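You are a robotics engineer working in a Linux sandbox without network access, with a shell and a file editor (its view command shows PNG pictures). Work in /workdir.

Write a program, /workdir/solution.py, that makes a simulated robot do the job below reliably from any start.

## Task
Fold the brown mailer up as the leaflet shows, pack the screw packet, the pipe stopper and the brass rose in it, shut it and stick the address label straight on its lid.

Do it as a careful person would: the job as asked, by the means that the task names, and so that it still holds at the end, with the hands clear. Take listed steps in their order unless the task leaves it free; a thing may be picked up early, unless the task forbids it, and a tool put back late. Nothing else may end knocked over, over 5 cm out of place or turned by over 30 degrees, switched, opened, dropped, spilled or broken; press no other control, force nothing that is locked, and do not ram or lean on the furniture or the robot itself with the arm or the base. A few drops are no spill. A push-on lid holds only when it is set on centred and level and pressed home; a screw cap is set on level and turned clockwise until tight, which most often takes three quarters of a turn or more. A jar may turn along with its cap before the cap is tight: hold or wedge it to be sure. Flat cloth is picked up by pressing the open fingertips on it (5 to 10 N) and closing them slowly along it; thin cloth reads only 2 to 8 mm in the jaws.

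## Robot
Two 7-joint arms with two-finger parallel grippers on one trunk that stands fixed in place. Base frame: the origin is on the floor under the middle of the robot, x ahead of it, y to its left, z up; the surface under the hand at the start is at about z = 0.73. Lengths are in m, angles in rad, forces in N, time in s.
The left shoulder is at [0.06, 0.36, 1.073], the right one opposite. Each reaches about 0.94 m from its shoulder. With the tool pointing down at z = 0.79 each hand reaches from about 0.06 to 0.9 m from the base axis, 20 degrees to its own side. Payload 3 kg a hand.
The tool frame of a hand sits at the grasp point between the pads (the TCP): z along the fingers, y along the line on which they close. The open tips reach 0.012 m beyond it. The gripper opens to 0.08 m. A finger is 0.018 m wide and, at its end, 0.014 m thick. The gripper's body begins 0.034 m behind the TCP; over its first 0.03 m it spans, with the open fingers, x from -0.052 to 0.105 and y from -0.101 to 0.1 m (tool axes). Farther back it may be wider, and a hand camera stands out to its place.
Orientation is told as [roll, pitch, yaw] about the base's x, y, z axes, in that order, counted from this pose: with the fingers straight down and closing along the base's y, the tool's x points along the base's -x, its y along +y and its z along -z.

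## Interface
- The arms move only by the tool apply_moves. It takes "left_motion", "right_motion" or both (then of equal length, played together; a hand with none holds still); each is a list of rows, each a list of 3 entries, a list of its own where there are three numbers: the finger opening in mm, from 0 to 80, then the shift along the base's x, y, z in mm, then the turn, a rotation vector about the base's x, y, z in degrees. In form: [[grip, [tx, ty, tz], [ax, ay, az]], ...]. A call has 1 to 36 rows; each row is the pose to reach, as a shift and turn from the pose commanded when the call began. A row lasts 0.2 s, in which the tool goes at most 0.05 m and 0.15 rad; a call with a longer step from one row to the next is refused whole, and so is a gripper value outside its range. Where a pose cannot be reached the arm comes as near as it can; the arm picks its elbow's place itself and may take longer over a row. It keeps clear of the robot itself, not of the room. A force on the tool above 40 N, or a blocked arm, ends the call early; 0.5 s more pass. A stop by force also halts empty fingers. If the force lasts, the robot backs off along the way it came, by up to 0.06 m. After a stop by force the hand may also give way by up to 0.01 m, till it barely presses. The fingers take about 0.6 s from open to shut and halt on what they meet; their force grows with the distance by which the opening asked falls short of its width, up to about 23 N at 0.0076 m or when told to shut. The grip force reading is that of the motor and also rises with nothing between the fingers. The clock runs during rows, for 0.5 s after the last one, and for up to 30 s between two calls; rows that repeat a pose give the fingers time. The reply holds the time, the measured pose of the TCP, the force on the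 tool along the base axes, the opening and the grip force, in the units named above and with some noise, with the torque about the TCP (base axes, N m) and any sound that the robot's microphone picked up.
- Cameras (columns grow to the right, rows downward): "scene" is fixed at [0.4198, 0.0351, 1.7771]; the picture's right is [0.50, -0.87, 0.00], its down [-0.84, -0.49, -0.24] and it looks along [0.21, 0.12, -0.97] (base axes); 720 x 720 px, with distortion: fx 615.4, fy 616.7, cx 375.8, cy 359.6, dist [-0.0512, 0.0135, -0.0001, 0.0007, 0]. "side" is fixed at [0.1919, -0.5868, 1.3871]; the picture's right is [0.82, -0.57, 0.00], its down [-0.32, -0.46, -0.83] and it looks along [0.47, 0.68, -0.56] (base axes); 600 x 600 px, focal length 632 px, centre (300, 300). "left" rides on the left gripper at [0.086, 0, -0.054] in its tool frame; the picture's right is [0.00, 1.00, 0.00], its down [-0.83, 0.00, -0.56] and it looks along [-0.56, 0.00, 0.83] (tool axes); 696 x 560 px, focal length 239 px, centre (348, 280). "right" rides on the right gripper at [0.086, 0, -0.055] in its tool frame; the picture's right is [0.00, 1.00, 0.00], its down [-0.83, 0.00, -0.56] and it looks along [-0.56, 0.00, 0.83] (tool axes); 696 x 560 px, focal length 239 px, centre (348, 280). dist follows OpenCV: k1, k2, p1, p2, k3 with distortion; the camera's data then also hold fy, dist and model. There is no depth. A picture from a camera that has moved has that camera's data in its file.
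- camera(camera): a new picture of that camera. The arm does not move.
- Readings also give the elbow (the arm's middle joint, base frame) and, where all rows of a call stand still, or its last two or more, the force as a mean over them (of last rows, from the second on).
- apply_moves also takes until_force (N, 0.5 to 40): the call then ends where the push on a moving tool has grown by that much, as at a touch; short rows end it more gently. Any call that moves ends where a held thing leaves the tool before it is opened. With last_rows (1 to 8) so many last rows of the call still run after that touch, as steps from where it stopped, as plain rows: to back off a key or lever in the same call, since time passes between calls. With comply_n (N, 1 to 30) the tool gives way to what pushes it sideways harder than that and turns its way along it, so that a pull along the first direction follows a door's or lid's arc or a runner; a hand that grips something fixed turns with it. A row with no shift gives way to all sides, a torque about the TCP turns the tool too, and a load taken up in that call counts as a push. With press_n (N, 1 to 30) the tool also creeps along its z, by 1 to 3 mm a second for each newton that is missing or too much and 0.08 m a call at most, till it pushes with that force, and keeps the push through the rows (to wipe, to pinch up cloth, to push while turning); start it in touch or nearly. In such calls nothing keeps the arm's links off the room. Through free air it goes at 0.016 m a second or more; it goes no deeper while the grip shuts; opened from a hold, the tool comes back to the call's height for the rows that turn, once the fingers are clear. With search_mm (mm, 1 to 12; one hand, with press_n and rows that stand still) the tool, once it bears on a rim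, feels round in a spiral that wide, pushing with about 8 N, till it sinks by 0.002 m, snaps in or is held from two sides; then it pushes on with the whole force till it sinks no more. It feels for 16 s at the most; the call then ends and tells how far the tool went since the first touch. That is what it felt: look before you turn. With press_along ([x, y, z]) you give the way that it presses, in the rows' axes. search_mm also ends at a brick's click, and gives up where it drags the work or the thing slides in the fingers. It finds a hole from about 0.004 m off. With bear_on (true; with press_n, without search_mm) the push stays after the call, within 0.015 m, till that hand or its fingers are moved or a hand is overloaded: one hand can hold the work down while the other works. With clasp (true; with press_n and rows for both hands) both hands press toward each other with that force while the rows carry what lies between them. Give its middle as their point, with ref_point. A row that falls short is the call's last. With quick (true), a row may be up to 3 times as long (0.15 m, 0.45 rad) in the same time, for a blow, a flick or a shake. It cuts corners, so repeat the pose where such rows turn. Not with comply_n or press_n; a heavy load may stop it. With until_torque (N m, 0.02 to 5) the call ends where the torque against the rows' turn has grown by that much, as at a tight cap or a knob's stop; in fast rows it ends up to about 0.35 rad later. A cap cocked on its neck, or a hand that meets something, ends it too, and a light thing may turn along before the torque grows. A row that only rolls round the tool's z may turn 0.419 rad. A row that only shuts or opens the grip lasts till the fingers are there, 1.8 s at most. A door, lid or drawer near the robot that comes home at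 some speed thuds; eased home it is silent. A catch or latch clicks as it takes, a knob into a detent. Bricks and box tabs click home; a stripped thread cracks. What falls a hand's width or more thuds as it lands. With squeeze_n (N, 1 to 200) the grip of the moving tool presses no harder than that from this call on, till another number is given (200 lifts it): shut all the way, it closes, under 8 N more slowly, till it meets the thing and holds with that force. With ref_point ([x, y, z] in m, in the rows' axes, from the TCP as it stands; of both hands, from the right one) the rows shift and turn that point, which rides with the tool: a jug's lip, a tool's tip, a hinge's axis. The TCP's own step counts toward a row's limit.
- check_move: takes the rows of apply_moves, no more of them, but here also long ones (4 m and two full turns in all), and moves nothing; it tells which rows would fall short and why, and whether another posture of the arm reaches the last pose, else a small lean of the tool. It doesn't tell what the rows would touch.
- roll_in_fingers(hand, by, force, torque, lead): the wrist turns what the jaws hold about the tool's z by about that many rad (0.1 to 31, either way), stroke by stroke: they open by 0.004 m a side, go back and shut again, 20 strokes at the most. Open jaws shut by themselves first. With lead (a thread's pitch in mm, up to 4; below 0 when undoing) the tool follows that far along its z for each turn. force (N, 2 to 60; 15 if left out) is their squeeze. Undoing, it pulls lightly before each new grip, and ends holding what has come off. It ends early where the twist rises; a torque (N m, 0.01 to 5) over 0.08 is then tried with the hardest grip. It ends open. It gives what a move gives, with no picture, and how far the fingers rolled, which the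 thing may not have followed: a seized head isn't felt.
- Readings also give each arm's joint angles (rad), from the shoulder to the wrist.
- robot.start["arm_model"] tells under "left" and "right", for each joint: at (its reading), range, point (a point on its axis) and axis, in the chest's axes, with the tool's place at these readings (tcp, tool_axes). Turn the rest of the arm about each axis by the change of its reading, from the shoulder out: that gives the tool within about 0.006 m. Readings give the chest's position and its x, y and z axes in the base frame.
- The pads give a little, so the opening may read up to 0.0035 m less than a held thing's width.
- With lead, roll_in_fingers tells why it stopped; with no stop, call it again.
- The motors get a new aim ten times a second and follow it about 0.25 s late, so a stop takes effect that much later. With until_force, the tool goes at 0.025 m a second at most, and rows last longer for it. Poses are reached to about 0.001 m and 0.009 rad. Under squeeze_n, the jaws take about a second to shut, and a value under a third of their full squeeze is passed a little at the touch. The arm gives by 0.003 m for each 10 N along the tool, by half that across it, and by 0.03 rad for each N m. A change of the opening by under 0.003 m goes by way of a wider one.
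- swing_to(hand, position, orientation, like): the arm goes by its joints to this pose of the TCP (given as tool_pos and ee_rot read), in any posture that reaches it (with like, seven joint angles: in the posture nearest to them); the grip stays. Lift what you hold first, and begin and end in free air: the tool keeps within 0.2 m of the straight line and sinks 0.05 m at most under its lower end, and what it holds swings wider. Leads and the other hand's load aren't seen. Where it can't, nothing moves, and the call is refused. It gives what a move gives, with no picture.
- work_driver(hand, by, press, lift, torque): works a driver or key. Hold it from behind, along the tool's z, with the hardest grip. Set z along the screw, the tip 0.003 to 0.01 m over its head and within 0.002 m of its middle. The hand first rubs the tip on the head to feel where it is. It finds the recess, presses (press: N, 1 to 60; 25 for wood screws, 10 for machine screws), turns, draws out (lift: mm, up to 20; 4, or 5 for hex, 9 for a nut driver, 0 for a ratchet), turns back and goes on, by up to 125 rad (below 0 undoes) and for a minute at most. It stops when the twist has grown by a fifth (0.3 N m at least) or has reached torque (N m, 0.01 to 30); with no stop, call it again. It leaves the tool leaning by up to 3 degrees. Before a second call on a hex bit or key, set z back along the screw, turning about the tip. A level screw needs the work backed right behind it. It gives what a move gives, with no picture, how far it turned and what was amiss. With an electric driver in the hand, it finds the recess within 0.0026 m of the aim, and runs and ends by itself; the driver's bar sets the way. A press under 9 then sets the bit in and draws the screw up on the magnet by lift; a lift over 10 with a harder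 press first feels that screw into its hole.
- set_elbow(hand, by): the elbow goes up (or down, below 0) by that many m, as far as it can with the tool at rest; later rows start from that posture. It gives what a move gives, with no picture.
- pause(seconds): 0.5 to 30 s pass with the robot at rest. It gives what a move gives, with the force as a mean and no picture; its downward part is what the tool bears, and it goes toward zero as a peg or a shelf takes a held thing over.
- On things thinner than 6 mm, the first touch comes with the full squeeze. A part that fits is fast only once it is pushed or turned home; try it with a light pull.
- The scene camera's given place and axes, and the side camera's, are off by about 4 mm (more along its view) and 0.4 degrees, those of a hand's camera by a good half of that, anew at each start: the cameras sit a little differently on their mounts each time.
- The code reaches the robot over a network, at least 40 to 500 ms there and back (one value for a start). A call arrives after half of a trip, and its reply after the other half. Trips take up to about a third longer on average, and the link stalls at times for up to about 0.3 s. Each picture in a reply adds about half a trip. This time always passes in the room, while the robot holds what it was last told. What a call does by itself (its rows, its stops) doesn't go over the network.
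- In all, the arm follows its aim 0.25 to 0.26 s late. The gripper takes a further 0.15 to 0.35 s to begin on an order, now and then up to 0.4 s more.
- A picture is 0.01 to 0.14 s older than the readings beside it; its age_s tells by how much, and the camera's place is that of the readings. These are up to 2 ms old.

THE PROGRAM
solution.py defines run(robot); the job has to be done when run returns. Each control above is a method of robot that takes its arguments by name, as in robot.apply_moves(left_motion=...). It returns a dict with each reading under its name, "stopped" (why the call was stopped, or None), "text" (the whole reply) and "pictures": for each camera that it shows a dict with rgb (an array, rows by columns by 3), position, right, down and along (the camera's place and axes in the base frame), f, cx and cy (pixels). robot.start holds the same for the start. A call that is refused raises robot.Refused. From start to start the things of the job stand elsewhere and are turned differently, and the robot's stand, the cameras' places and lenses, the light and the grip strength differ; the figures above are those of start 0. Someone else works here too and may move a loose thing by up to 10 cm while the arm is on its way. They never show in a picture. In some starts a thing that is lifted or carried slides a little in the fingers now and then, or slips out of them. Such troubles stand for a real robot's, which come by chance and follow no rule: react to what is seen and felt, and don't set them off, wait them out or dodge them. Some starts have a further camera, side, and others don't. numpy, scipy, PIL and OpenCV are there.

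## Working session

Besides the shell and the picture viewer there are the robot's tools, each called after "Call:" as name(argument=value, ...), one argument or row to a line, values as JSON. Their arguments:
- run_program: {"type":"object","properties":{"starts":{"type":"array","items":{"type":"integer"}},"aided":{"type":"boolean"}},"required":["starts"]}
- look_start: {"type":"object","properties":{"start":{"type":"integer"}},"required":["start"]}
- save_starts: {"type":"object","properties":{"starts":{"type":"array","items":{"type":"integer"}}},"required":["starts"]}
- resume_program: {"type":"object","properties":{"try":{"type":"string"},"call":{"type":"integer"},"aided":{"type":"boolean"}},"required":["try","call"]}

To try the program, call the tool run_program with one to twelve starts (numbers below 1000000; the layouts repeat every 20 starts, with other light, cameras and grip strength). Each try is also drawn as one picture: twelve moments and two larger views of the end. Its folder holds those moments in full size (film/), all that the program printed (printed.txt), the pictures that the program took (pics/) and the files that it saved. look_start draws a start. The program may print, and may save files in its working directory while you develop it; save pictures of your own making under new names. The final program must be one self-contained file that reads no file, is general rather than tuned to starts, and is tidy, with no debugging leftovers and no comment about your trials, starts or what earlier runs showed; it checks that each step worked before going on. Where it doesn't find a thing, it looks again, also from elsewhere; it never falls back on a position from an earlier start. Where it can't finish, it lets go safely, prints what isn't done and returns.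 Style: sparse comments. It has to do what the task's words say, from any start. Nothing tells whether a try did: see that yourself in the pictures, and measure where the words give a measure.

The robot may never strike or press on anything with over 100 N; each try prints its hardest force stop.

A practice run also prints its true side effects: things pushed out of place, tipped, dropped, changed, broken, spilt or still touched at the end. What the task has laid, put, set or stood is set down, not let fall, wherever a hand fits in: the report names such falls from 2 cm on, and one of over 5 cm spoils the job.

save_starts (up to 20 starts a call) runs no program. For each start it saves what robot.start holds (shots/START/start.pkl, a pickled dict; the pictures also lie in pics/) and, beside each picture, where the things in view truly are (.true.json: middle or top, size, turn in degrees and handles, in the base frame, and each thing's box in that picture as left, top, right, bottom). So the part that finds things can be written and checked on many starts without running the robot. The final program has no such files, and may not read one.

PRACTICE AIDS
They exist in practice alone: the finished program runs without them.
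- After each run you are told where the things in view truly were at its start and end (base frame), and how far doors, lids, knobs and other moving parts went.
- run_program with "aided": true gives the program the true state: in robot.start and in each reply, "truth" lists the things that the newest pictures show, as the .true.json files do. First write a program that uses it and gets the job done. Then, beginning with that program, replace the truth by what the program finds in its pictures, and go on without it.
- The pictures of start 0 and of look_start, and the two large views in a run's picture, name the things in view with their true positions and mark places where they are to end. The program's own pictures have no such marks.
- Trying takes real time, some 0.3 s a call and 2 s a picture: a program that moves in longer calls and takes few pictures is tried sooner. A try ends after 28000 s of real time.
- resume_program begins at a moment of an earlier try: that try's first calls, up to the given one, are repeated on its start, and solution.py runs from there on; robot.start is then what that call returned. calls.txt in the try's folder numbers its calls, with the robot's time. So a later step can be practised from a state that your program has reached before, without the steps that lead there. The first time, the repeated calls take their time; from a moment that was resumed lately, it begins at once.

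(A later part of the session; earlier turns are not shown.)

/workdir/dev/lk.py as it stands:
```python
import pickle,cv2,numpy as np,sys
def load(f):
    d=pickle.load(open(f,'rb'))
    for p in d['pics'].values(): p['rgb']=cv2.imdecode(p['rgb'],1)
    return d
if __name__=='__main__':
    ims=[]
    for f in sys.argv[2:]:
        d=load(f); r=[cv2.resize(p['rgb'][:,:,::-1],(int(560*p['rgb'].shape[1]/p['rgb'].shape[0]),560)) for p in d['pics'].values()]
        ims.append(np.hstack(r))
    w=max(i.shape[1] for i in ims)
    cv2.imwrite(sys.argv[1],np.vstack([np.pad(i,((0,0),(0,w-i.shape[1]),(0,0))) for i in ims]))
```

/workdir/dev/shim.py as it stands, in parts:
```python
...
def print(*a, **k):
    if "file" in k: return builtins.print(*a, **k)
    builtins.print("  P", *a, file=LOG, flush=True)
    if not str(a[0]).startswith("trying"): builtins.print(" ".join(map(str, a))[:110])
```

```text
truly, parts that move: brown mailer right inner wall turns from 90 (shut) to 0 (open) degrees: -0 at the start, -0 to 109.6 on the way, 89.7 at the end; brown mailer right back ear turns from 90 (shut) to 0 (open) degrees: 0 at the start, -24.4 to 147.8 on the way, 89.5 at the end; brown mailer right wall top turns from 90 (shut) to 0 (open) degrees: -0 at the start, -1 to 106.6 on the way, 89.6 at the end; brown mailer right lid wing turns from 90 (shut) to 0 (open) degrees: 0 at the start, 0 to 168.9 on the way, 91.7 at the end; brown mailer right outer wall turns from 90 (shut) to 0 (open) degrees: 0 at the start, -1.5 to 90.4 on the way, 89.5 at the end; brown mailer right front ear turns from 90 (shut) to 0 (open) degrees: -0 at the start, -27.6 to 154 on the way, 89.4 at the end; brown mailer back wall turns from 90 (shut) to 0 (open) degrees: -0 at the start, -0.1 to 146.8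 on the way, 91.3 at the end; brown mailer lid turns from 90 (shut) to 0 (open) degrees: -0 at the start, -1.1 to 91.4 on the way, 91.3 at the end
stopped (it did not work); not done: stick on the label

start 57: the program ran to its end; ended at 728 s after 309 calls; force stops 1, the hardest at 43 N; side effects: none; picture: runs/081_start57/film.png
truly, at the start (base frame, m): brown mailer middle [0.488, -0.14, 0.743], turned -90.0 degrees; screw packet middle [0.428, 0.178, 0.75], turned -120.0 degrees; brown mailer inside top [0.492, -0.14, 0.745], turned -90.0 degrees; pipe stopper middle [0.688, 0.087, 0.75], turned 113.0 degrees; brass rose middle [0.419, 0.105, 0.75], turned 163.0 degrees; address label middle [0.543, -0.44, 0.817], turned -90.0 degrees; label feeder middle [0.604, -0.44, 0.779], turned -90.0 degrees; brown mailer right back ear middle [0.568, -0.247, 0.743], turned to 0.0 degrees (shut 90.0, open 0.0); brown mailer right lid wing middle [0.649, -0.238, 0.743], turned to 0.0 degrees (shut 90.0, open 0.0); brown mailer right wall top middle [0.488, -0.291, 0.743], turned to -0.0 degrees (shut 90.0, open 0.0); brown mailer right inner wall middle [0.488, -0.323, 0.743], turned to -0.0 degrees (shut 90.0, open 0.0); brown mailer right outer wall middle [0.488, -0.258, 0.743], turned to 0.0 degrees (shut 90.0, open 0.0); brown mailer lid middle [0.649, -0.14, 0.743], turned to -0.0 degrees (shut 90.0, open 0.0); brown mailer back wall middle [0.569, -0.14, 0.743], turned to -0.0 degrees (shut 90.0, open 0.0); teal job board middle [0.563, -0.14, 0.736], turned -90.0 degrees; brown mailer tuck flap middle [0.724, -0.14, 0.743], turned to -0.0 degrees (shut 90.0, open 0.0)
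truly, at the end (base frame, m): brown mailer middle [0.519, -0.173, 0.743], turned -90.0 degrees; screw packet middle [0.547, -0.175, 0.753], turned -90.0 degrees; brown mailer inside top [0.523, -0.173, 0.745], turned -90.0 degrees; pipe stopper middle [0.505, -0.148, 0.753], turned 164.0 degrees; brass rose middle [0.506, -0.203, 0.753], turned -128.0 degrees; address label middle [0.518, -0.195, 0.802], turned -91.0 degrees; brown mailer right wall top middle [0.519, -0.258, 0.803], turned to 89.1 degrees (shut 90.0, open 0.0); brown mailer left wall top middle [0.519, -0.088, 0.803], turned to 77.6 degrees (shut 90.0, open 0.0); label feeder middle [0.606, -0.447, 0.779], turned -88.0 degrees; brown mailer right outer wall middle [0.519, -0.262, 0.773], turned to 89.5 degrees (shut 90.0, open 0.0); brown mailer right back ear middle [0.547, -0.258, 0.771], turned to 89.5 degrees (shut 90.0, open 0.0); brown mailer right lid wing middle [0.52, -0.25, 0.779], turned to 90.3 degrees (shut 90.0, open 0.0); brown mailer right inner wall middle [0.519, -0.255, 0.774], turned to 90.2 degrees (shut 90.0, open 0.0); brown mailer left outer wall middle [0.519, -0.085, 0.773], turned to 89.7 degrees (shut 90.0, open 0.0); brown mailer left back ear middle [0.548, -0.088, 0.771], turned to 89.5 degrees (shut 90.0, open 0.0); brown mailer right front ear middle [0.487, -0.258, 0.774], turned to 89.4 degrees (shut 90.0, open 0.0)
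truly, parts that move: brown mailer right back ear turns from 90 (shut) to 0 (open) degrees: 0 at the start, -20.5 to 149.1 on the way, 89.5 at the end; brown mailer right lid wing turns from 90 (shut) to 0 (open) degrees: 0 at the start, 0 to 170.9 on the way, 90.3 at the end; brown mailer right wall top turns from 90 (shut) to 0 (open) degrees: -0 at the start, -1 to 106.7 on the way, 89.1 at the end; brown mailer right inner wall turns from 90 (shut) to 0 (open) degrees: -0 at the start, -0 to 109.8 on the way, 90.2 at the end; brown mailer right outer wall turns from 90 (shut) to 0 (open) degrees: 0 at the start, -2 to 90.4 on the way, 89.5 at the end; brown mailer lid turns from 90 (shut) to 0 (open) degrees: -0 at the start, -0.7 to 91.4 on the way, 91.4 at the end; brown mailer back wall turns from 90 (shut) to 0 (open) degrees: -0 at the start, -0.1 to 145.4 on the way, 91.2 at the end; brown mailer tuck flap turns from 90 (shut) to 0 (open) degrees: -0 at the start, -0 to 110.6 on the way, 87.9 at the end
done

start 42: the program ran to its end; ended at 671 s after 288 calls; force stops 0; side effects: none; picture: runs/081_start42/film.png
truly, at the start (base frame, m): brown mailer middle [0.538, -0.14, 0.743], turned -90.0 degrees; screw packet middle [0.613, 0.215, 0.75], turned 27.0 degrees; brown mailer inside top [0.542, -0.14, 0.745], turned -90.0 degrees; pipe stopper middle [0.779, 0.132, 0.75], turned -18.0 degrees; brass rose middle [0.686, 0.204, 0.75], turned -171.0 degrees; address label middle [0.593, -0.44, 0.817], turned -90.0 degrees; brown mailer left inner wall middle [0.538, 0.043, 0.743], turned to -0.0 degrees (shut 90.0, open 0.0); brown mailer right inner wall middle [0.538, -0.323, 0.743], turned to -0.0 degrees (shut 90.0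, open 0.0); brown mailer right wall top middle [0.538, -0.291, 0.743], turned to -0.0 degrees (shut 90.0, open 0.0); brown mailer right outer wall middle [0.538, -0.258, 0.743], turned to 0.0 degrees (shut 90.0, open 0.0); brown mailer right front ear middle [0.459, -0.247, 0.743], turned to -0.0 degrees (shut 90.0, open 0.0); brown mailer left wall top middle [0.538, 0.011, 0.743], turned to -0.0 degrees (shut 90.0, open 0.0); brown mailer right back ear middle [0.618, -0.247, 0.743], turned to 0.0 degrees (shut 90.0, open 0.0); brown mailer left back ear middle [0.618, -0.032, 0.743], turned to 0.0 degrees (shut 90.0, open 0.0); label feeder middle [0.654, -0.44, 0.779], turned -90.0 degrees; brown mailer left lid wing middle [0.699, -0.041, 0.743], turned to 0.0 degrees (shut 90.0, open 0.0)
truly, at the end (base frame, m): brown mailer middle [0.566, -0.137, 0.743], turned -88.0 degrees; screw packet middle [0.594, -0.137, 0.753], turned 92.0 degrees; brown mailer inside top [0.57, -0.137, 0.745], turned -88.0 degrees; pipe stopper middle [0.552, -0.113, 0.753], turned 34.0 degrees; brass rose middle [0.553, -0.16, 0.753], turned -134.0 degrees; address label middle [0.564, -0.159, 0.802], turned -89.0 degrees; brown mailer right wall top middle [0.569, -0.222, 0.803], turned to 89.2 degrees (shut 90.0, open 0.0); brown mailer left wall top middle [0.562, -0.052, 0.803], turned to 88.4 degrees (shut 90.0, open 0.0); brown mailer right outer wall middle [0.569, -0.226, 0.773], turned to 89.5 degrees (shut 90.0, open 0.0); brown mailer right back ear middle [0.598, -0.221, 0.771], turned to 89.4 degrees (shut 90.0, open 0.0); brown mailer right lid wing middle [0.57, -0.214, 0.779], turned to 89.3 degrees (shut 90.0, open 0.0); brown mailer right inner wall middle [0.569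, -0.219, 0.774], turned to 90.1 degrees (shut 90.0, open 0.0); brown mailer left outer wall middle [0.562, -0.049, 0.773], turned to 89.5 degrees (shut 90.0, open 0.0); label feeder middle [0.655, -0.44, 0.779], turned -90.0 degrees; brown mailer left back ear middle [0.591, -0.051, 0.771], turned to 89.4 degrees (shut 90.0, open 0.0); brown mailer right front ear middle [0.537, -0.224, 0.774], turned to 89.4 degrees (shut 90.0, open 0.0)
truly, parts that move: brown mailer left inner wall turns from 90 (shut) to 0 (open) degrees: -0 at the start, -11.7 to 108.7 on the way, 90.9 at the end; brown mailer right inner wall turns from 90 (shut) to 0 (open) degrees: -0 at the start, -0.1 to 111 on the way, 90.1 at the end; brown mailer right wall top turns from 90 (shut) to 0 (open) degrees: -0 at the start, -0.8 to 108.4 on the way, 89.2 at the end; brown mailer right outer wall turns from 90 (shut) to 0 (open) degrees: 0 at the start, -1.2 to 90.4 on the way, 89.5 at the end; brown mailer right front ear turns from 90 (shut) to 0 (open) degrees: -0 at the start, -22.2 to 157.8 on the way, 89.4 at the end; brown mailer left wall top turns from 90 (shut) to 0 (open) degrees: -0 at the start, -0.8 to 99.4 on the way, 88.4 at the end; brown mailer right back ear turns from 90 (shut) to 0 (open) degrees: 0 at the start, -22.7 to 148.6 on the way, 89.4 at the end; brown mailer left back ear turns from 90 (shut) to 0 (open) degrees: 0 at the start, -22.7 to 146.3 on the way, 89.4 at the end
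done

start 59: the program ran to its end; ended at 865 s after 344 calls; force stops 2, the hardest at 44 N; side effects: none; picture: runs/081_start59/film.png
truly, at the start (base frame, m): brown mailer middle [0.588, -0.09, 0.743], turned -90.0 degrees; screw packet middle [0.713, 0.118, 0.75], turned 52.0 degrees; brown mailer inside top [0.592, -0.09, 0.745], turned -90.0 degrees; pipe stopper middle [0.543, 0.16, 0.75], turned 122.0 degrees; brass rose middle [0.652, 0.289, 0.75], turned 151.0 degrees; address label middle [0.643, -0.39, 0.817], turned -90.0 degrees; brown mailer right wall top middle [0.588, -0.241, 0.743], turned to -0.0 degrees (shut 90.0, open 0.0); brown mailer right inner wall middle [0.588, -0.273, 0.743], turned to -0.0 degrees (shut 90.0, open 0.0); brown mailer right outer wall middle [0.588, -0.208, 0.743], turned to 0.0 degrees (shut 90.0, open 0.0); brown mailer right back ear middle [0.668, -0.197, 0.743], turned to 0.0 degrees (shut 90.0, open 0.0); label feeder middle [0.704, -0.39, 0.779], turned -90.0 degrees; brown mailer right front ear middle [0.509, -0.197, 0.743], turned to -0.0 degrees (shut 90.0, open 0.0); brown mailer right lid wing middle [0.749, -0.188, 0.743], turned to 0.0 degrees (shut 90.0, open 0.0); brown mailer back wall middle [0.669, -0.09, 0.743], turned to -0.0 degrees (shut 90.0, open 0.0); teal job board middle [0.663, -0.09, 0.736], turned -90.0 degrees; brown mailer left inner wall middle [0.588, 0.093, 0.743], turned to -0.0 degrees (shut 90.0, open 0.0)
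truly, at the end (base frame, m): brown mailer middle [0.563, -0.094, 0.743], turned -88.0 degrees; screw packet middle [0.589, -0.094, 0.753], turned 92.0 degrees; brown mailer inside top [0.567, -0.094, 0.745], turned -88.0 degrees; pipe stopper middle [0.547, -0.069, 0.753], turned 172.0 degrees; brass rose middle [0.55, -0.124, 0.753], turned -160.0 degrees; address label middle [0.565, -0.116, 0.802], turned -89.0 degrees; brown mailer right wall top middle [0.566, -0.179, 0.803], turned to 88.9 degrees (shut 90.0, open 0.0); brown mailer left wall top middle [0.56, -0.009, 0.803], turned to 88.6 degrees (shut 90.0, open 0.0); brown mailer right outer wall middle [0.567, -0.182, 0.773], turned to 89.5 degrees (shut 90.0, open 0.0); brown mailer left outer wall middle [0.56, -0.005, 0.773], turned to 89.5 degrees (shut 90.0, open 0.0); brown mailer right back ear middle [0.595, -0.178, 0.771], turned to 89.4 degrees (shut 90.0, open 0.0); brown mailer right inner wall middle [0.566, -0.175, 0.774], turned to 90.4 degrees (shut 90.0, open 0.0); brown mailer right lid wing middle [0.568, -0.17, 0.779], turned to 93.4 degrees (shut 90.0, open 0.0); brown mailer left back ear middle [0.589, -0.008, 0.771], turned to 89.4 degrees (shut 90.0, open 0.0); brown mailer left inner wall middle [0.561, -0.013, 0.774], turned to 90.7 degrees (shut 90.0, open 0.0); brown mailer left lid wing middle [0.562, -0.018, 0.779], turned to 92.1 degrees (shut 90.0, open 0.0)
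truly, parts that move: brown mailer right wall top turns from 90 (shut) to 0 (open) degrees: -0 at the start, -0.9 to 104.1 on the way, 88.9 at the end; brown mailer right inner wall turns from 90 (shut) to 0 (open) degrees: -0 at the start, -0 to 109.4 on the way, 90.4 at the end; brown mailer right outer wall turns from 90 (shut) to 0 (open) degrees: 0 at the start, -0.8 to 90.4 on the way, 89.5 at the end; brown mailer right back ear turns from 90 (shut) to 0 (open) degrees: 0 at the start, -22.9 to 149.8 on the way, 89.4 at the end; brown mailer right front ear turns from 90 (shut) to 0 (open) degrees: -0 at the start, -24.5 to 156.9 on the way, 89.4 at the end; brown mailer right lid wing turns from 90 (shut) to 0 (open) degrees: 0 at the start, 0 to 169.4 on the way, 93.4 at the end; brown mailer back wall turns from 90 (shut) to 0 (open) degrees: -0 at the start, -0.1 to 146.3 on the way, 90.8 at the end; brown mailer left inner wall turns from 90 (shut) to 0 (open) degrees: -0 at the start, -10.2 to 109.6 on the way, 90.7 at the end
done

start 51: the program ran to its end; ended at 525 s after 243 calls; force stops 3, the hardest at 40 N; side effects: none; picture: runs/081_start51/film.png
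truly, at the start (base frame, m): brown mailer middle [0.443, -0.021, 0.743], turned -82.0 degrees; screw packet middle [0.692, 0.189, 0.75], turned -159.0 degrees; brown mailer inside top [0.447, -0.02, 0.745], turned -82.0 degrees; pipe stopper middle [0.531, 0.294, 0.75], turned 165.0 degrees; brass rose middle [0.606, 0.294, 0.75], turned -167.0 degrees; address label middle [0.496, -0.386, 0.817], turned -90.0 degrees; label feeder middle [0.557, -0.386, 0.779], turned -90.0 degrees; brown mailer right lid wing middle [0.615, -0.097, 0.743], turned to 0.0 degrees (shut 90.0, open 0.0); brown mailer right back ear middle [0.536, -0.117, 0.743], turned to 0.0 degrees (shut 90.0, open 0.0); brown mailer right inner wall middle [0.467, -0.202, 0.743], turned to -0.0 degrees (shut 90.0, open 0.0); brown mailer right wall top middle [0.463, -0.17, 0.743], turned to -0.0 degrees (shut 90.0, open 0.0); brown mailer right outer wall middle [0.458, -0.138, 0.743], turned to 0.0 degrees (shut 90.0, open 0.0); teal job board middle [0.514, -0.086, 0.736], turned -90.0 degrees; brown mailer left inner wall middle [0.419, 0.161, 0.743], turned to -0.0 degrees (shut 90.0, open 0.0); leaflet middle [0.846, -0.098, 0.863], turned -90.0 degrees; brown mailer left wall top middle [0.423, 0.129, 0.743], turned to -0.0 degrees (shut 90.0, open 0.0)
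truly, at the end (base frame, m): brown mailer middle [0.461, -0.018, 0.743], turned -80.0 degrees; screw packet middle [0.692, 0.189, 0.75], turned -159.0 degrees; brown mailer inside top [0.465, -0.017, 0.745], turned -80.0 degrees; pipe stopper middle [0.531, 0.294, 0.75], turned 165.0 degrees; brass rose middle [0.606, 0.294, 0.75], turned -167.0 degrees; address label middle [0.496, -0.386, 0.817], turned -90.0 degrees; brown mailer left lid wing middle [0.508, 0.09, 0.852], turned to 0.1 degrees (shut 90.0, open 0.0); brown mailer right lid wing middle [0.541, -0.104, 0.852], turned to 1.3 degrees (shut 90.0, open 0.0); brown mailer left wall top middle [0.447, 0.066, 0.803], turned to 78.9 degrees (shut 90.0, open 0.0); brown mailer right inner wall middle [0.491, -0.198, 0.744], turned to 0.6 degrees (shut 90.0, open 0.0); brown mailer right wall top middle [0.486, -0.166, 0.744], turned to -0.3 degrees (shut 90.0, open 0.0); brown mailer left outer wall middle [0.446, 0.07, 0.773], turned to 89.6 degrees (shut 90.0, open 0.0); brown mailer right back ear middle [0.508, -0.098, 0.774], turned to 85.3 degrees (shut 90.0, open 0.0); brown mailer left back ear middle [0.479, 0.072, 0.774], turned to 89.4 degrees (shut 90.0, open 0.0); brown mailer left inner wall middle [0.447, 0.063, 0.775], turned to 100.2 degrees (shut 90.0, open 0.0); brown mailer right outer wall middle [0.481, -0.134, 0.744], turned to 0.1 degrees (shut 90.0, open 0.0)
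truly, parts that move: brown mailer right lid wing turns from 90 (shut) to 0 (open) degrees: 0 at the start, 0 to 12 on the way, 1.3 at the end; brown mailer right back ear turns from 90 (shut) to 0 (open) degrees: 0 at the start, -23.6 to 151.6 on the way, 85.3 at the end; brown mailer right inner wall turns from 90 (shut) to 0 (open) degrees: -0 at the start, -0 to 1 on the way, 0.6 at the end; brown mailer right wall top turns from 90 (shut) to 0 (open) degrees: -0 at the start, -0.9 to -0 on the way, -0.3 at the end; brown mailer right outer wall turns from 90 (shut) to 0 (open) degrees: 0 at the start, -1 to 3.3 on the way, 0.1 at the end; brown mailer left inner wall turns from 90 (shut) to 0 (open) degrees: -0 at the start, -2.5 to 129.6 on the way, 100.2 at the end; brown mailer left wall top turns from 90 (shut) to 0 (open) degrees: -0 at the start, -0.9 to 80.4 on the way, 78.9 at the end; brown mailer left outer wall turns from 90 (shut) to 0 (open) degrees: 0 at the start, -0.8 to 90.5 on the way, 89.6 at the end
stopped (it did not work); not done: roll in the right side; push the mailer back; pack the brass rose; pack t

start 48: the program ran to its end; ended at 702 s after 285 calls; force stops 0; side effects: none; picture: runs/081_start48/film.png
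truly, at the start (base frame, m): brown mailer middle [0.438, -0.04, 0.743], turned -90.0 degrees; screw packet middle [0.523, 0.224, 0.75], turned -109.0 degrees; brown mailer inside top [0.442, -0.04, 0.745], turned -90.0 degrees; pipe stopper middle [0.415, 0.3, 0.75], turned -7.0 degrees; brass rose middle [0.649, 0.3, 0.75], turned -109.0 degrees; address label middle [0.493, -0.34, 0.817], turned -90.0 degrees; brown mailer left inner wall middle [0.438, 0.143, 0.743], turned to -0.0 degrees (shut 90.0, open 0.0); brown mailer right back ear middle [0.518, -0.147, 0.743], turned to 0.0 degrees (shut 90.0, open 0.0); brown mailer right lid wing middle [0.599, -0.138, 0.743], turned to 0.0 degrees (shut 90.0, open 0.0); brown mailer left wall top middle [0.438, 0.111, 0.743], turned to -0.0 degrees (shut 90.0, open 0.0); brown mailer left back ear middle [0.518, 0.067, 0.743], turned to 0.0 degrees (shut 90.0, open 0.0); brown mailer back wall middle [0.519, -0.04, 0.743], turned to -0.0 degrees (shut 90.0, open 0.0); brown mailer lid middle [0.598, -0.04, 0.743], turned to -0.0 degrees (shut 90.0, open 0.0); brown mailer left outer wall middle [0.438, 0.078, 0.743], turned to 0.0 degrees (shut 90.0, open 0.0); brown mailer right outer wall middle [0.438, -0.158, 0.743], turned to 0.0 degrees (shut 90.0, open 0.0); brown mailer left lid wing middle [0.599, 0.058, 0.743], turned to 0.0 degrees (shut 90.0, open 0.0)
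truly, at the end (base frame, m): brown mailer middle [0.447, -0.043, 0.743], turned -90.0 degrees; screw packet middle [0.476, -0.042, 0.753], turned -90.0 degrees; brown mailer inside top [0.451, -0.043, 0.745], turned -90.0 degrees; pipe stopper middle [0.433, -0.015, 0.753], turned 43.0 degrees; brass rose middle [0.433, -0.072, 0.753], turned -60.0 degrees; address label middle [0.448, -0.066, 0.802], turned -90.0 degrees; brown mailer right wall top middle [0.447, -0.128, 0.803], turned to 88.8 degrees (shut 90.0, open 0.0); brown mailer left wall top middle [0.446, 0.042, 0.803], turned to 86.2 degrees (shut 90.0, open 0.0); brown mailer right outer wall middle [0.447, -0.132, 0.773], turned to 89.5 degrees (shut 90.0, open 0.0); brown mailer left outer wall middle [0.446, 0.045, 0.773], turned to 89.5 degrees (shut 90.0, open 0.0); brown mailer right back ear middle [0.475, -0.128, 0.771], turned to 89.5 degrees (shut 90.0, open 0.0); brown mailer right lid wing middle [0.448, -0.12, 0.779], turned to 90.0 degrees (shut 90.0, open 0.0); brown mailer right inner wall middle [0.447, -0.124, 0.774], turned to 90.5 degrees (shut 90.0, open 0.0); brown mailer left back ear middle [0.475, 0.042, 0.771], turned to 89.5 degrees (shut 90.0, open 0.0); brown mailer left lid wing middle [0.448, 0.034, 0.779], turned to 89.0 degrees (shut 90.0, open 0.0); brown mailer left inner wall middle [0.446, 0.038, 0.774], turned to 93.1 degrees (shut 90.0, open 0.0)
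truly, parts that move: brown mailer left inner wall turns from 90 (shut) to 0 (open) degrees: -0 at the start, -2.7 to 128.3 on the way, 93.1 at the end; brown mailer right back ear turns from 90 (shut) to 0 (open) degrees: 0 at the start, -22.6 to 147.3 on the way, 89.5 at the end; brown mailer right lid wing turns from 90 (shut) to 0 (open) degrees: 0 at the start, 0 to 172 on the way, 90 at the end; brown mailer left wall top turns from 90 (shut) to 0 (open) degrees: -0 at the start, -0.9 to 90.4 on the way, 86.2 at the end; brown mailer left back ear turns from 90 (shut) to 0 (open) degrees: 0 at the start, -22.6 to 149.6 on the way, 89.5 at the end; brown mailer back wall turns from 90 (shut) to 0 (open) degrees: -0 at the start, -0.1 to 146.2 on the way, 91.3 at the end; brown mailer lid turns from 90 (shut) to 0 (open) degrees: -0 at the start, -1.4 to 91.4 on the way, 91.4 at the end; brown mailer left outer wall turns from 90 (shut) to 0 (open) degrees: 0 at the start, -0.3 to 90.5 on the way, 89.5 at the end
done

start 54: the program ran to its end; ended at 722 s after 309 calls; force stops 0; side effects: none; picture: runs/081_start54/film.png
truly, at the start (base frame, m): brown mailer middle [0.588, -0.04, 0.743], turned -90.0 degrees; screw packet middle [0.734, 0.262, 0.75], turned -176.0 degrees; brown mailer inside top [0.592, -0.04, 0.745], turned -90.0 degrees; pipe stopper middle [0.83, 0.108, 0.75], turned 26.0 degrees; brass rose middle [0.836, 0.253, 0.75], turned 100.0 degrees; address label middle [0.643, -0.34, 0.817], turned -90.0 degrees; brown mailer right outer wall middle [0.588, -0.158, 0.743], turned to 0.0 degrees (shut 90.0, open 0.0); brown mailer right wall top middle [0.588, -0.191, 0.743], turned to -0.0 degrees (shut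 90.0, open 0.0); brown mailer right front ear middle [0.508, -0.147, 0.743], turned to -0.0 degrees (shut 90.0, open 0.0); brown mailer right inner wall middle [0.588, -0.223, 0.743], turned to -0.0 degrees (shut 90.0, open 0.0); brown mailer left inner wall middle [0.588, 0.143, 0.743], turned to -0.0 degrees (shut 90.0, open 0.0); brown mailer right back ear middle [0.668, -0.147, 0.743], turned to 0.0 degrees (shut 90.0, open 0.0); brown mailer front wall middle [0.507, -0.04, 0.743], turned to 0.0 degrees (shut 90.0, open 0.0); brown mailer left wall top middle [0.588, 0.111, 0.743], turned to -0.0 degrees (shut 90.0, open 0.0); brown mailer back wall middle [0.669, -0.04, 0.743], turned to -0.0 degrees (shut 90.0, open 0.0); teal job board middle [0.663, -0.04, 0.736], turned -90.0 degrees
truly, at the end (base frame, m): brown mailer middle [0.572, -0.043, 0.743], turned -90.0 degrees; screw packet middle [0.601, -0.045, 0.753], turned -86.0 degrees; brown mailer inside top [0.576, -0.043, 0.745], turned -90.0 degrees; pipe stopper middle [0.558, -0.017, 0.753], turned 36.0 degrees; brass rose middle [0.56, -0.065, 0.753], turned 152.0 degrees; address label middle [0.574, -0.066, 0.802], turned -90.0 degrees; brown mailer right wall top middle [0.572, -0.128, 0.803], turned to 88.4 degrees (shut 90.0, open 0.0); brown mailer left wall top middle [0.571, 0.042, 0.803], turned to 77.8 degrees (shut 90.0, open 0.0); brown mailer right outer wall middle [0.572, -0.132, 0.773], turned to 89.5 degrees (shut 90.0, open 0.0); brown mailer right back ear middle [0.601, -0.128, 0.771], turned to 89.4 degrees (shut 90.0, open 0.0); brown mailer right lid wing middle [0.574, -0.121, 0.779], turned to 89.0 degrees (shut 90.0, open 0.0); brown mailer right inner wall middle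 [0.572, -0.125, 0.774], turned to 90.9 degrees (shut 90.0, open 0.0); brown mailer left outer wall middle [0.571, 0.045, 0.773], turned to 89.7 degrees (shut 90.0, open 0.0); brown mailer left back ear middle [0.6, 0.042, 0.771], turned to 89.5 degrees (shut 90.0, open 0.0); brown mailer right front ear middle [0.54, -0.129, 0.774], turned to 89.4 degrees (shut 90.0, open 0.0); brown mailer left inner wall middle [0.571, 0.038, 0.775], turned to 101.3 degrees (shut 90.0, open 0.0)
truly, parts that move: brown mailer right outer wall turns from 90 (shut) to 0 (open) degrees: 0 at the start, -0.5 to 90.4 on the way, 89.5 at the end; brown mailer right wall top turns from 90 (shut) to 0 (open) degrees: -0 at the start, -0.9 to 110.7 on the way, 88.4 at the end; brown mailer right front ear turns from 90 (shut) to 0 (open) degrees: -0 at the start, -25.3 to 158.7 on the way, 89.4 at the end; brown mailer right inner wall turns from 90 (shut) to 0 (open) degrees: -0 at the start, -0.6 to 111.1 on the way, 90.9 at the end; brown mailer left inner wall turns from 90 (shut) to 0 (open) degrees: -0 at the start, -8 to 121.4 on the way, 101.3 at the end; brown mailer right back ear turns from 90 (shut) to 0 (open) degrees: 0 at the start, -22.1 to 148.2 on the way, 89.4 at the end; brown mailer front wall turns from 90 (shut) to 0 (open) degrees: 0 at the start, 0 to 147.4 on the way, 83.4 at the end; brown mailer left wall top turns from 90 (shut) to 0 (open) degrees: -0 at the start, -0.8 to 80.8 on the way, 77.8 at the end
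done

start 53: the program ran to its end; ended at 693 s after 307 calls; force stops 0; side effects: none; picture: runs/081_start53/film.png
truly, at the start (base frame, m): brown mailer middle [0.488, 0.031, 0.743], turned -90.0 degrees; screw packet middle [0.611, 0.221, 0.75], turned 19.0 degrees; brown mailer inside top [0.492, 0.031, 0.745], turned -90.0 degrees; pipe stopper middle [0.652, 0.309, 0.75], turned 41.0 degrees; brass rose middle [0.507, 0.372, 0.75], turned 41.0 degrees; address label middle [0.542, -0.269, 0.817], turned -90.0 degrees; label feeder middle [0.603, -0.269, 0.779], turned -90.0 degrees; brown mailer right inner wall middle [0.487, -0.152, 0.743], turned to -0.0 degrees (shut 90.0, open 0.0); brown mailer right wall top middle [0.488, -0.12, 0.743], turned to -0.0 degrees (shut 90.0, open 0.0); brown mailer right back ear middle [0.567, -0.077, 0.743], turned to 0.0 degrees (shut 90.0, open 0.0); brown mailer right outer wall middle [0.488, -0.087, 0.743], turned to 0.0 degrees (shut 90.0, open 0.0); brown mailer left inner wall middle [0.488, 0.214, 0.743], turned to -0.0 degrees (shut 90.0, open 0.0); brown mailer right lid wing middle [0.648, -0.068, 0.743], turned to 0.0 degrees (shut 90.0, open 0.0); brown mailer left wall top middle [0.488, 0.182, 0.743], turned to -0.0 degrees (shut 90.0, open 0.0); brown mailer right front ear middle [0.408, -0.077, 0.743], turned to -0.0 degrees (shut 90.0, open 0.0); brown mailer back wall middle [0.569, 0.031, 0.743], turned to -0.0 degrees (shut 90.0, open 0.0)
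truly, at the end (base frame, m): brown mailer middle [0.495, 0.026, 0.743], turned -92.0 degrees; screw packet middle [0.524, 0.027, 0.753], turned 87.0 degrees; brown mailer inside top [0.499, 0.026, 0.745], turned -92.0 degrees; brass rose middle [0.481, 0.002, 0.753], turned 88.0 degrees; address label middle [0.496, 0.002, 0.802], turned -93.0 degrees; brown mailer right wall top middle [0.492, -0.059, 0.803], turned to 82.1 degrees (shut 90.0, open 0.0); brown mailer left wall top middle [0.499, 0.112, 0.803], turned to 83.1 degrees (shut 90.0, open 0.0); brown mailer left outer wall middle [0.499, 0.115, 0.773], turned to 89.6 degrees (shut 90.0, open 0.0); brown mailer right outer wall middle [0.492, -0.062, 0.773], turned to 89.6 degrees (shut 90.0, open 0.0); brown mailer left back ear middle [0.527, 0.11, 0.771], turned to 89.4 degrees (shut 90.0, open 0.0); brown mailer right back ear middle [0.521, -0.06, 0.771], turned to 89.5 degrees (shut 90.0, open 0.0); brown mailer left inner wall middle [0.498, 0.108, 0.775], turned to 96.1 degrees (shut 90.0, open 0.0); brown mailer left lid wing middle [0.5, 0.103, 0.779], turned to 90.9 degrees (shut 90.0, open 0.0); brown mailer right inner wall middle [0.492, -0.055, 0.775], turned to 97.2 degrees (shut 90.0, open 0.0); brown mailer right lid wing middle [0.494, -0.05, 0.779], turned to 90.8 degrees (shut 90.0, open 0.0); brown mailer left front ear middle [0.466, 0.113, 0.774], turned to 89.4 degrees (shut 90.0, open 0.0)
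truly, parts that move: brown mailer right inner wall turns from 90 (shut) to 0 (open) degrees: -0 at the start, -0 to 110.3 on the way, 97.2 at the end; brown mailer right wall top turns from 90 (shut) to 0 (open) degrees: -0 at the start, -0.9 to 98 on the way, 82.1 at the end; brown mailer right back ear turns from 90 (shut) to 0 (open) degrees: 0 at the start, -23.1 to 147.6 on the way, 89.5 at the end; brown mailer right outer wall turns from 90 (shut) to 0 (open) degrees: 0 at the start, -0.2 to 90.1 on the way, 89.6 at the end; brown mailer left inner wall turns from 90 (shut) to 0 (open) degrees: -0 at the start, -14 to 111.7 on the way, 96.1 at the end; brown mailer right lid wing turns from 90 (shut) to 0 (open) degrees: 0 at the start, 0 to 168.8 on the way, 90.8 at the end; brown mailer left wall top turns from 90 (shut) to 0 (open) degrees: -0 at the start, -0.9 to 92.2 on the way, 83.1 at the end; brown mailer right front ear turns from 90 (shut) to 0 (open) degrees: -0 at the start, -24 to 157.2 on the way, 89.4 at the end
done
```

```bash
cd /workdir; for s in 41 55 43 57 42 59 51 48 54 53; do echo "== $s"; grep -n '^  !\|^  P\|^  label' runs/081_start$s/moves.txt | grep -v 'P trying again: stopped\|P trying again: a pose' | sed 's/(the readings.*measured one//; s/the commanded pose is now the measured one//' | cut -c1-150 | head -12; done
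```

```text
== 41
77:  ! fold_ear:416 stopped in row 3 (left hand): the force on the tool passed its limit at 44 N  [[-9, 94, 29]]
286:  ! take_label:729 a pose was out of reach [[-25, -277, 118]]
301:  ! take_label:729 a pose was out of reach [[-24, -278, 117]]
316:  ! take_label:729 a pose was out of reach [[-24, -277, 117]]
336:  P stopped (it did not work); not done: stick on the label
== 55
287:  ! stick_label:750 a pose was out of reach [[-16, -117, 136], [20, 2, 81]]
293:  ! back_out:225 a pose was out of reach [[-20, -118, 144]]
295:  ! back_out:225 a pose was out of reach [[-22, -119, 150]]
297:  ! back_out:225 a pose was out of reach [[-21, -121, 152]]
299:  ! park:208 a pose was out of reach [[21, 199, 203], [-20, -125, 150]]
304:  ! back_out:225 a pose was out of reach [[-23, -125, 158]]
307:  ! back_out:225 a pose was out of reach [[-21, -141, 142]]
309:  ! park:208 a pose was out of reach [[21, 201, 146], [-20, -144, 141]]
314:  ! back_out:225 a pose was out of reach [[-23, -144, 148]]
316:  ! back_out:225 a pose was out of reach [[-25, -144, 155]]
318:  ! back_out:225 a pose was out of reach [[-24, -145, 156]]
320:  ! park:208 a pose was out of reach [[19, 198, 145], [-23, -148, 154]]
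== 43
218:  ! pack:614 stopped in row 3 (left hand): the held thing left the tool;  [[-22, 209, 40]]
289:  ! take_label:734 stopped in row 3 (right hand): the held thing left the tool;  [[21, -303, 98]]
306:  ! stick_label:742 stopped in row 10 (right hand): the held thing left the tool;  [[11, -150, 118]]
325:  ! take_label:734 stopped in row 3 (right hand): the held thing left the tool;  [[-1, -193, 107]]
342:  P stopped (it did not work); not done: stick on the label
== 57
71:  ! fold_ear:416 stopped in row 5 (left hand): the force on the tool passed its limit at 43 N  [[-7, 93, 27]]
277:  label [  5. -22.  88.] -1.0 53
289:  label [ -1. -22.  60.] -1.0 3
290:  label [ -1. -22.  60.] -1.0 3
291:  label [ -1. -22.  60.] -1.0 3
292:  P done
== 42
255:  label [  6.3 -20.2  91. ] 0.0 30
267:  label [ -2.8 -21.9  60. ] -1.0 3
268:  label [ -2.8 -21.9  60. ] -1.0 3
269:  label [ -2.8 -21.9  60. ] -1.0 3
270:  P done
== 59
264:  ! shut:699 stopped in row 19 (right hand): the force on the tool passed its limit at 40 N  [[18, -8, 157]]
281:  ! shut:699 stopped in row 20 (right hand): the force on the tool passed its limit at 44 N  [[16, -8, 158]]
314:  label [  8.2 -22.3  87. ] 0.0 41
323:  label [  1.2 -22.1  60. ] -1.0 3
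324:  label [  1.2 -22.1  60. ] -1.0 3
325:  label [  1.2 -22.1  60. ] -1.0 3
326:  P done
== 51
176:  ! pry:260 stopped in row 3 (right hand): the force on the tool passed its limit at 40 N  [[-20, -229, 28]]
194:  ! pry:260 stopped in row 2 (right hand): the force on the tool passed its limit at 40 N  [[-20, -231, 29]]
212:  ! pry:260 stopped in row 2 (right hand): the force on the tool passed its limit at 40 N  [[-23, -231, 29]]
229:  P stopped (it did not work); not done: roll in the right side; push the mailer back; pack the brass rose; pack the pipe stopper; pack the screw 
== 48
255:  label [  9. -21.  88.] 0.0 34
264:  label [  1. -23.  60.] 0.0 3
265:  label [  1. -23.  60.] 0.0 3
266:  label [  1. -23.  60.] 0.0 3
267:  P done
== 54
277:  label [  8. -22.  85.] 0.0 46
286:  label [  2. -23.  60.] 0.0 3
287:  label [  2. -23.  60.] 0.0 3
288:  label [  2. -23.  60.] 0.0 3
289:  P done
== 53
275:  label [  7.8 -23.7  95. ] 0.0 21
284:  label [  1.8 -24.   60. ] -1.0 3
285:  label [  1.8 -24.   60. ] -1.0 3
286:  label [  1.8 -24.   60. ] -1.0 3
287:  P done
```

```bash
cd /workdir && f() { sed 's/ stops so far.*N$//; s/ stops so far[^|]*//' | sed 's/|[lr] \[[^|]*//' | grep -v '^back_out' | cut -c1-170; }; for s in 41 43; do echo == $s; sed -n '/^stick_label/,$p' runs/081_start$s/moves.txt | f | head -26; done
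```

```text
== 41
stick_label
  ! take_label:729 a pose was out of reach [[-25, -277, 118]]
take_label:729 t795 c2 |R [-24.7,-277.1,117.8] d[-3,0,-26] F[0,0,0] w30 e1.39 q2.8,-2.0,0.1,0.3 right hand out of reach, approached as far as the arm can: row 4 (row 4: t
  P trying again: a pose was out of reach
park:208 t807 c2 |L [20.0,200.1,150.2] d[0,0,0] F[-1,0,0] w80 e1.27 q2.4,-1.1,1.0,-0.4 |R [19.5,-200.6,150.6] d[0,1,-1] F[1,0,-1] w80 e1.39 q2.6,-0.2,0.6,-1.2
park:211 t808 c2 |R [19.5,-200.8,275.3] d[0,1,0] F[0,1,0] w80 e1.38 q2.5,-0.5,1.0,-1.0
  swing right
park:213 t812 c2 |R [19.6,-200.1,150.1] d[0,0,0] F[0,-1,0] w80 e1.27 q2.5,-1.1,1.0,-0.6
  look27 stick_label t812 c2 d[0,0] y-1
stick_label
  ! take_label:729 a pose was out of reach [[-24, -278, 117]]
take_label:729 t816 c2 |R [-23.9,-278.4,117.3] d[-4,1,-26] F[1,0,0] w30 e1.39 q2.8,-2.0,0.1,0.4 right hand out of reach, approached as far as the arm can: row 4 (row 4: t
  P trying again: a pose was out of reach
park:208 t829 c2 |L [20.1,199.5,150.2] d[0,1,0] F[0,0,-1] w80 e1.27 q2.4,-1.1,1.0,-0.4 |R [19.8,-199.5,148.9] d[0,0,1] F[0,0,0] w80 e1.39 q2.6,-0.2,0.6,-1.2
park:211 t831 c2 |R [18.9,-200.0,274.3] d[1,0,1] F[1,0,1] w80 e1.37 q2.5,-0.5,1.0,-1.0
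  swing right
park:213 t834 c2 |R [19.4,-199.5,150.5] d[1,0,-1] F[0,-1,0] w80 e1.27 q2.5,-1.1,1.0,-0.6
  look28 stick_label t834 c2 d[0,0] y-1
stick_label
  ! take_label:729 a pose was out of reach [[-24, -277, 117]]
take_label:729 t839 c2 |R [-24.1,-277.4,116.5] d[-4,0,-25] F[0,0,0] w30 e1.39 q2.8,-2.0,0.1,0.4 right hand out of reach, approached as far as the arm can: row 4 (row 4: t
  P trying again: a pose was out of reach
park:208 t850 c2 |L [20.2,199.7,150.9] d[0,0,-1] F[0,0,0] w80 e1.27 q2.4,-1.1,1.0,-0.4 |R [18.8,-200.7,149.5] d[1,1,0] F[-1,1,0] w80 e1.39 q2.6,-0.3,0.6,-1.2
park:211 t852 c2 |R [19.5,-200.4,275.8] d[1,0,-1] F[0,-1,0] w80 e1.38 q2.5,-0.5,1.0,-1.0
  swing right
park:213 t856 c2 |R [18.9,-199.8,150.4] d[1,0,0] F[0,1,0] w80 e1.27 q2.5,-1.1,1.0,-0.6
== 43
stick_label
take_label:729 t708 c2 |R [11.4,-301.8,91.8] d[-2,-1,0] F[0,1,0] w30 e1.23 q2.7,-2.3,0.6,-0.3
  shoot28 stick_label t708 c2
take_label:732 t709 c2 |R [22.7,-302.5,74.2] d[-1,-1,1] F[0,0,0] w30 e1.22 q2.7,-2.4,0.6,-0.2
take_label:733 t713 c2 |R [21.5,-302.5,76.8] d[0,-1,-2] F[-3,-2,9] w5 e1.22 q2.7,-2.4,0.6,-0.2
  ! take_label:734 stopped in row 3 (right hand): the held thing left the tool; the commanded pose is now the measured one [[21, -303, 98]]
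take_label:734 t714 c2 |R [21.1,-303.5,97.8] d[0,0,0] F[-1,1,1] w0 e1.24 q2.7,-2.3,0.6,-0.3 stopped in row 3 (right hand): the held thing left the tool; the commanded pos
  P trying again: stopped in row 3 (right hand): the held thing left the tool; the commanded pose is now the measured one
park:208 t724 c2 |L [20.7,200.0,149.6] d[-1,0,0] F[0,0,-1] w80 e1.27 q2.3,-1.1,1.0,-0.2 |R [20.1,-200.8,150.8] d[0,1,-1] F[-1,0,0] w80 e1.31 q2.6,-1.0,0.9,-0.8
  look29 stick_label t724 c2 d[0,0] y2
stick_label
take_label:729 t727 c2 |R [12.8,-305.2,93.7] d[-1,2,-2] F[0,0,0] w31 e1.25 q2.7,-2.3,0.5,-0.2
  shoot30 stick_label t727 c2
take_label:732 t729 c2 |R [24.1,-305.2,75.9] d[-1,1,-1] F[0,1,-1] w31 e1.23 q2.7,-2.4,0.5,-0.2
take_label:733 t732 c2 |R [24.7,-305.1,80.4] d[-1,1,-5] F[5,1,15] w0 e1.23 q2.7,-2.4,0.5,-0.2
take_label:734 t733 c2 |R [24.2,-304.6,118.5] d[-1,1,1] F[3,0,-14] w0 e1.27 q2.7,-2.2,0.5,-0.2
  ! stick_label:742 stopped in row 10 (right hand): the held thing left the tool; the commanded pose is now the measured one [[11, -150, 118]]
stick_label:742 t736 c2 |R [10.6,-149.6,117.6] d[0,0,0] F[0,0,0] w22 e1.25 q2.8,-2.3,0.9,0.2 stopped in row 10 (right hand): the held thing left the tool; the commanded p
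  P trying again: stopped in row 10 (right hand): the held thing left the tool; the commanded pose is now the measured one
park:208 t747 c2 |L [18.5,199.5,150.7] d[1,0,-1] F[-1,0,0] w80 e1.28 q2.4,-1.1,1.0,-0.2 |R [18.9,-199.7,149.5] d[1,0,0] F[0,0,0] w80 e1.38 q2.6,-0.5,0.7,-1.1
park:211 t749 c2 |R [17.4,-200.1,275.0] d[3,0,0] F[-1,0,0] w80 e1.36 q2.5,-0.6,1.1,-1.1
  swing right
park:213 t752 c2 |R [20.5,-201.3,149.4] d[-1,1,1] F[-1,0,0] w80 e1.27 q2.6,-1.1,1.1,-0.7
  look31 stick_label t752 c2 d[0,0] y2
stick_label
take_label:729 t756 c2 |R [-8.8,-185.7,91.8] d[0,1,0] F[1,-1,0] w30 e1.36 q2.8,-1.7,0.8,0.9
```

```bash
cd /workdir && f() { sed 's/ stops so far.*N$//; s/ stops so far[^|]*//' | sed 's/|[lr] \[[^|]*//' | grep -v '^back_out' | cut -c1-150; }; for s in 55 48 57 42 59 54 53; do echo == $s; sed -n '/^stick_label/,$p' runs/081_start$s/moves.txt | f | grep '^take_label' | head -4; done; python3 - <<'E'
import sys,glob; sys.path.insert(0,'dev')
from lk import *
ims=[]
for s in (43,55,48):
    for f in sorted(glob.glob(f'runs/081_start{s}/look*.pkl')):
        d=load(f)
        if d['tag']=='shoot' and d['step']=='stick_label':
            ims.append(d['pics']['right']['rgb'][:,:,::-1]); t=d['truth'].get('address label'); print(s,f[-10:],t and (t['centre'],t['yaw'],t['tilt']),d['was'],np.round(d['hands']['right'][0]))
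            if len(ims)%2==0: break
cv2.imwrite('/tmp/a.png',np.vstack([np.hstack(ims[0::2]),np.hstack(ims[1::2])]))
E
```

```text
== 55
take_label:729 t770 c2 |R [-35.1,-307.8,106.0] d[-5,0,-15] F[0,0,-1] w30 e1.37 q3.0,0.6,-0.6,-1.8 right hand out of reach, approached as far as the ar
take_label:732 t772 c2 |R [-24.8,-308.3,88.4] d[-4,0,-13] F[0,-1,1] w30 e1.37 q3.0,0.3,-0.6,-1.5
take_label:733 t776 c2 |R [-24.8,-308.6,88.3] d[-4,1,-13] F[0,0,0] w0 e1.37 q3.0,0.3,-0.6,-1.5
take_label:734 t777 c2 |R [-25.8,-307.5,133.4] d[-3,-1,-13] F[-1,0,0] w0 e1.39 q3.0,0.6,-0.4,-1.8
== 48
take_label:729 t661 c2 |R [21.1,-305.8,91.6] d[0,1,0] F[1,0,0] w30 e1.25 q2.8,-2.3,0.7,-0.0
take_label:732 t663 c2 |R [31.9,-304.4,73.6] d[1,-1,1] F[-1,-1,1] w30 e1.24 q2.7,-2.4,0.7,0.0
take_label:733 t666 c2 |R [31.9,-303.7,74.0] d[1,-1,1] F[0,-1,-1] w1 e1.24 q2.7,-2.4,0.7,0.0
take_label:734 t668 c2 |R [33.6,-304.0,120.2] d[-1,-1,0] F[1,0,0] w1 e1.27 q2.8,-2.2,0.6,-0.1
== 57
take_label:729 t683 c2 |R [7.1,-278.2,91.0] d[0,0,0] F[0,0,0] w30 e1.24 q2.6,-2.3,0.6,-0.1
take_label:732 t685 c2 |R [19.4,-279.8,74.4] d[-1,0,1] F[0,0,0] w30 e1.23 q2.5,-2.3,0.6,-0.1
take_label:733 t688 c2 |R [19.2,-279.7,78.1] d[-1,0,-3] F[0,-2,8] w3 e1.23 q2.5,-2.3,0.6,-0.1
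take_label:734 t690 c2 |R [18.3,-279.4,119.3] d[0,-1,1] F[0,0,0] w0 e1.27 q2.6,-2.1,0.6,-0.2
== 42
take_label:729 t627 c2 |R [-5.7,-313.3,90.9] d[0,1,0] F[0,0,0] w30 e1.21 q2.4,-2.2,0.5,-0.4
take_label:732 t629 c2 |R [6.8,-313.7,74.3] d[-1,1,1] F[0,1,1] w30 e1.20 q2.4,-2.2,0.5,-0.4
take_label:733 t632 c2 |R [6.7,-313.6,74.7] d[-1,1,0] F[0,0,0] w0 e1.20 q2.4,-2.2,0.5,-0.4
take_label:734 t633 c2 |R [6.0,-311.6,119.4] d[0,-1,1] F[0,-1,0] w0 e1.24 q2.4,-2.0,0.5,-0.4
== 59
take_label:729 t821 c2 |R [45.6,-306.9,92.3] d[0,0,-1] F[-1,0,0] w30 e1.22 q2.3,-2.1,0.6,-0.3
take_label:732 t824 c2 |R [56.5,-307.3,74.7] d[1,0,0] F[0,0,0] w30 e1.20 q2.3,-2.1,0.6,-0.3
take_label:733 t827 c2 |R [54.6,-307.3,78.1] d[3,0,-3] F[-5,-1,6] w4 e1.21 q2.3,-2.1,0.6,-0.3
take_label:734 t829 c2 |R [55.8,-306.2,120.0] d[2,-1,0] F[-1,-1,1] w0 e1.23 q2.3,-2.0,0.6,-0.3
== 54
take_label:729 t683 c2 |R [47.1,-306.6,90.4] d[0,1,1] F[-1,0,0] w30 e1.23 q2.3,-2.1,0.6,-0.1
take_label:732 t684 c2 |R [59.0,-306.4,74.3] d[0,0,1] F[-1,0,0] w30 e1.21 q2.3,-2.2,0.6,-0.1
take_label:733 t688 c2 |R [59.1,-306.2,74.4] d[0,0,1] F[-1,0,1] w1 e1.21 q2.3,-2.2,0.6,-0.1
take_label:734 t689 c2 |R [58.8,-305.9,119.3] d[0,0,1] F[0,0,-1] w1 e1.24 q2.3,-2.0,0.6,-0.2
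== 53
take_label:729 t654 c2 |R [36.5,-303.0,92.1] d[-1,0,-1] F[-1,0,0] w30 e1.27 q2.6,-2.2,0.7,0.1
take_label:732 t656 c2 |R [47.2,-301.7,74.7] d[-1,-1,0] F[1,-1,-1] w30 e1.25 q2.6,-2.3,0.7,0.2
take_label:733 t659 c2 |R [47.2,-301.2,74.9] d[-1,-1,0] F[0,0,0] w1 e1.25 q2.6,-2.3,0.7,0.2
take_label:734 t661 c2 |R [47.3,-301.5,119.6] d[-1,-1,0] F[0,0,-1] w1 e1.28 q2.6,-2.1,0.7,0.1
43 look28.pkl ([0.492, -0.42, 0.817], -91.0, 11) (np.float64(447.0), np.float64(-123.0), 2.0) [ 462. -424.  844.]
43 look30.pkl ([0.494, -0.42, 0.817], -90.0, 0) (np.float64(447.0), np.float64(-123.0), 2.0) [ 464. -428.  846.]
55 look28.pkl ([0.445, -0.288, 0.817], -92.0, 9) (np.float64(455.0), np.float64(15.0), 1.0) [ 419. -293.  858.]
55 look29.pkl ([0.445, -0.288, 0.817], -92.0, 9) (np.float64(455.0), np.float64(15.0), 1.0) [449. -12. 861.]
48 look25.pkl ([0.493, -0.34, 0.817], -90.0, 0) (np.float64(447.0), np.float64(-41.0), 0.0) [ 461. -347.  843.]
48 look26.pkl ([0.456, -0.062, 0.83], -90.0, 34) (np.float64(447.0), np.float64(-41.0), 0.0) [435. -67. 850.]
```

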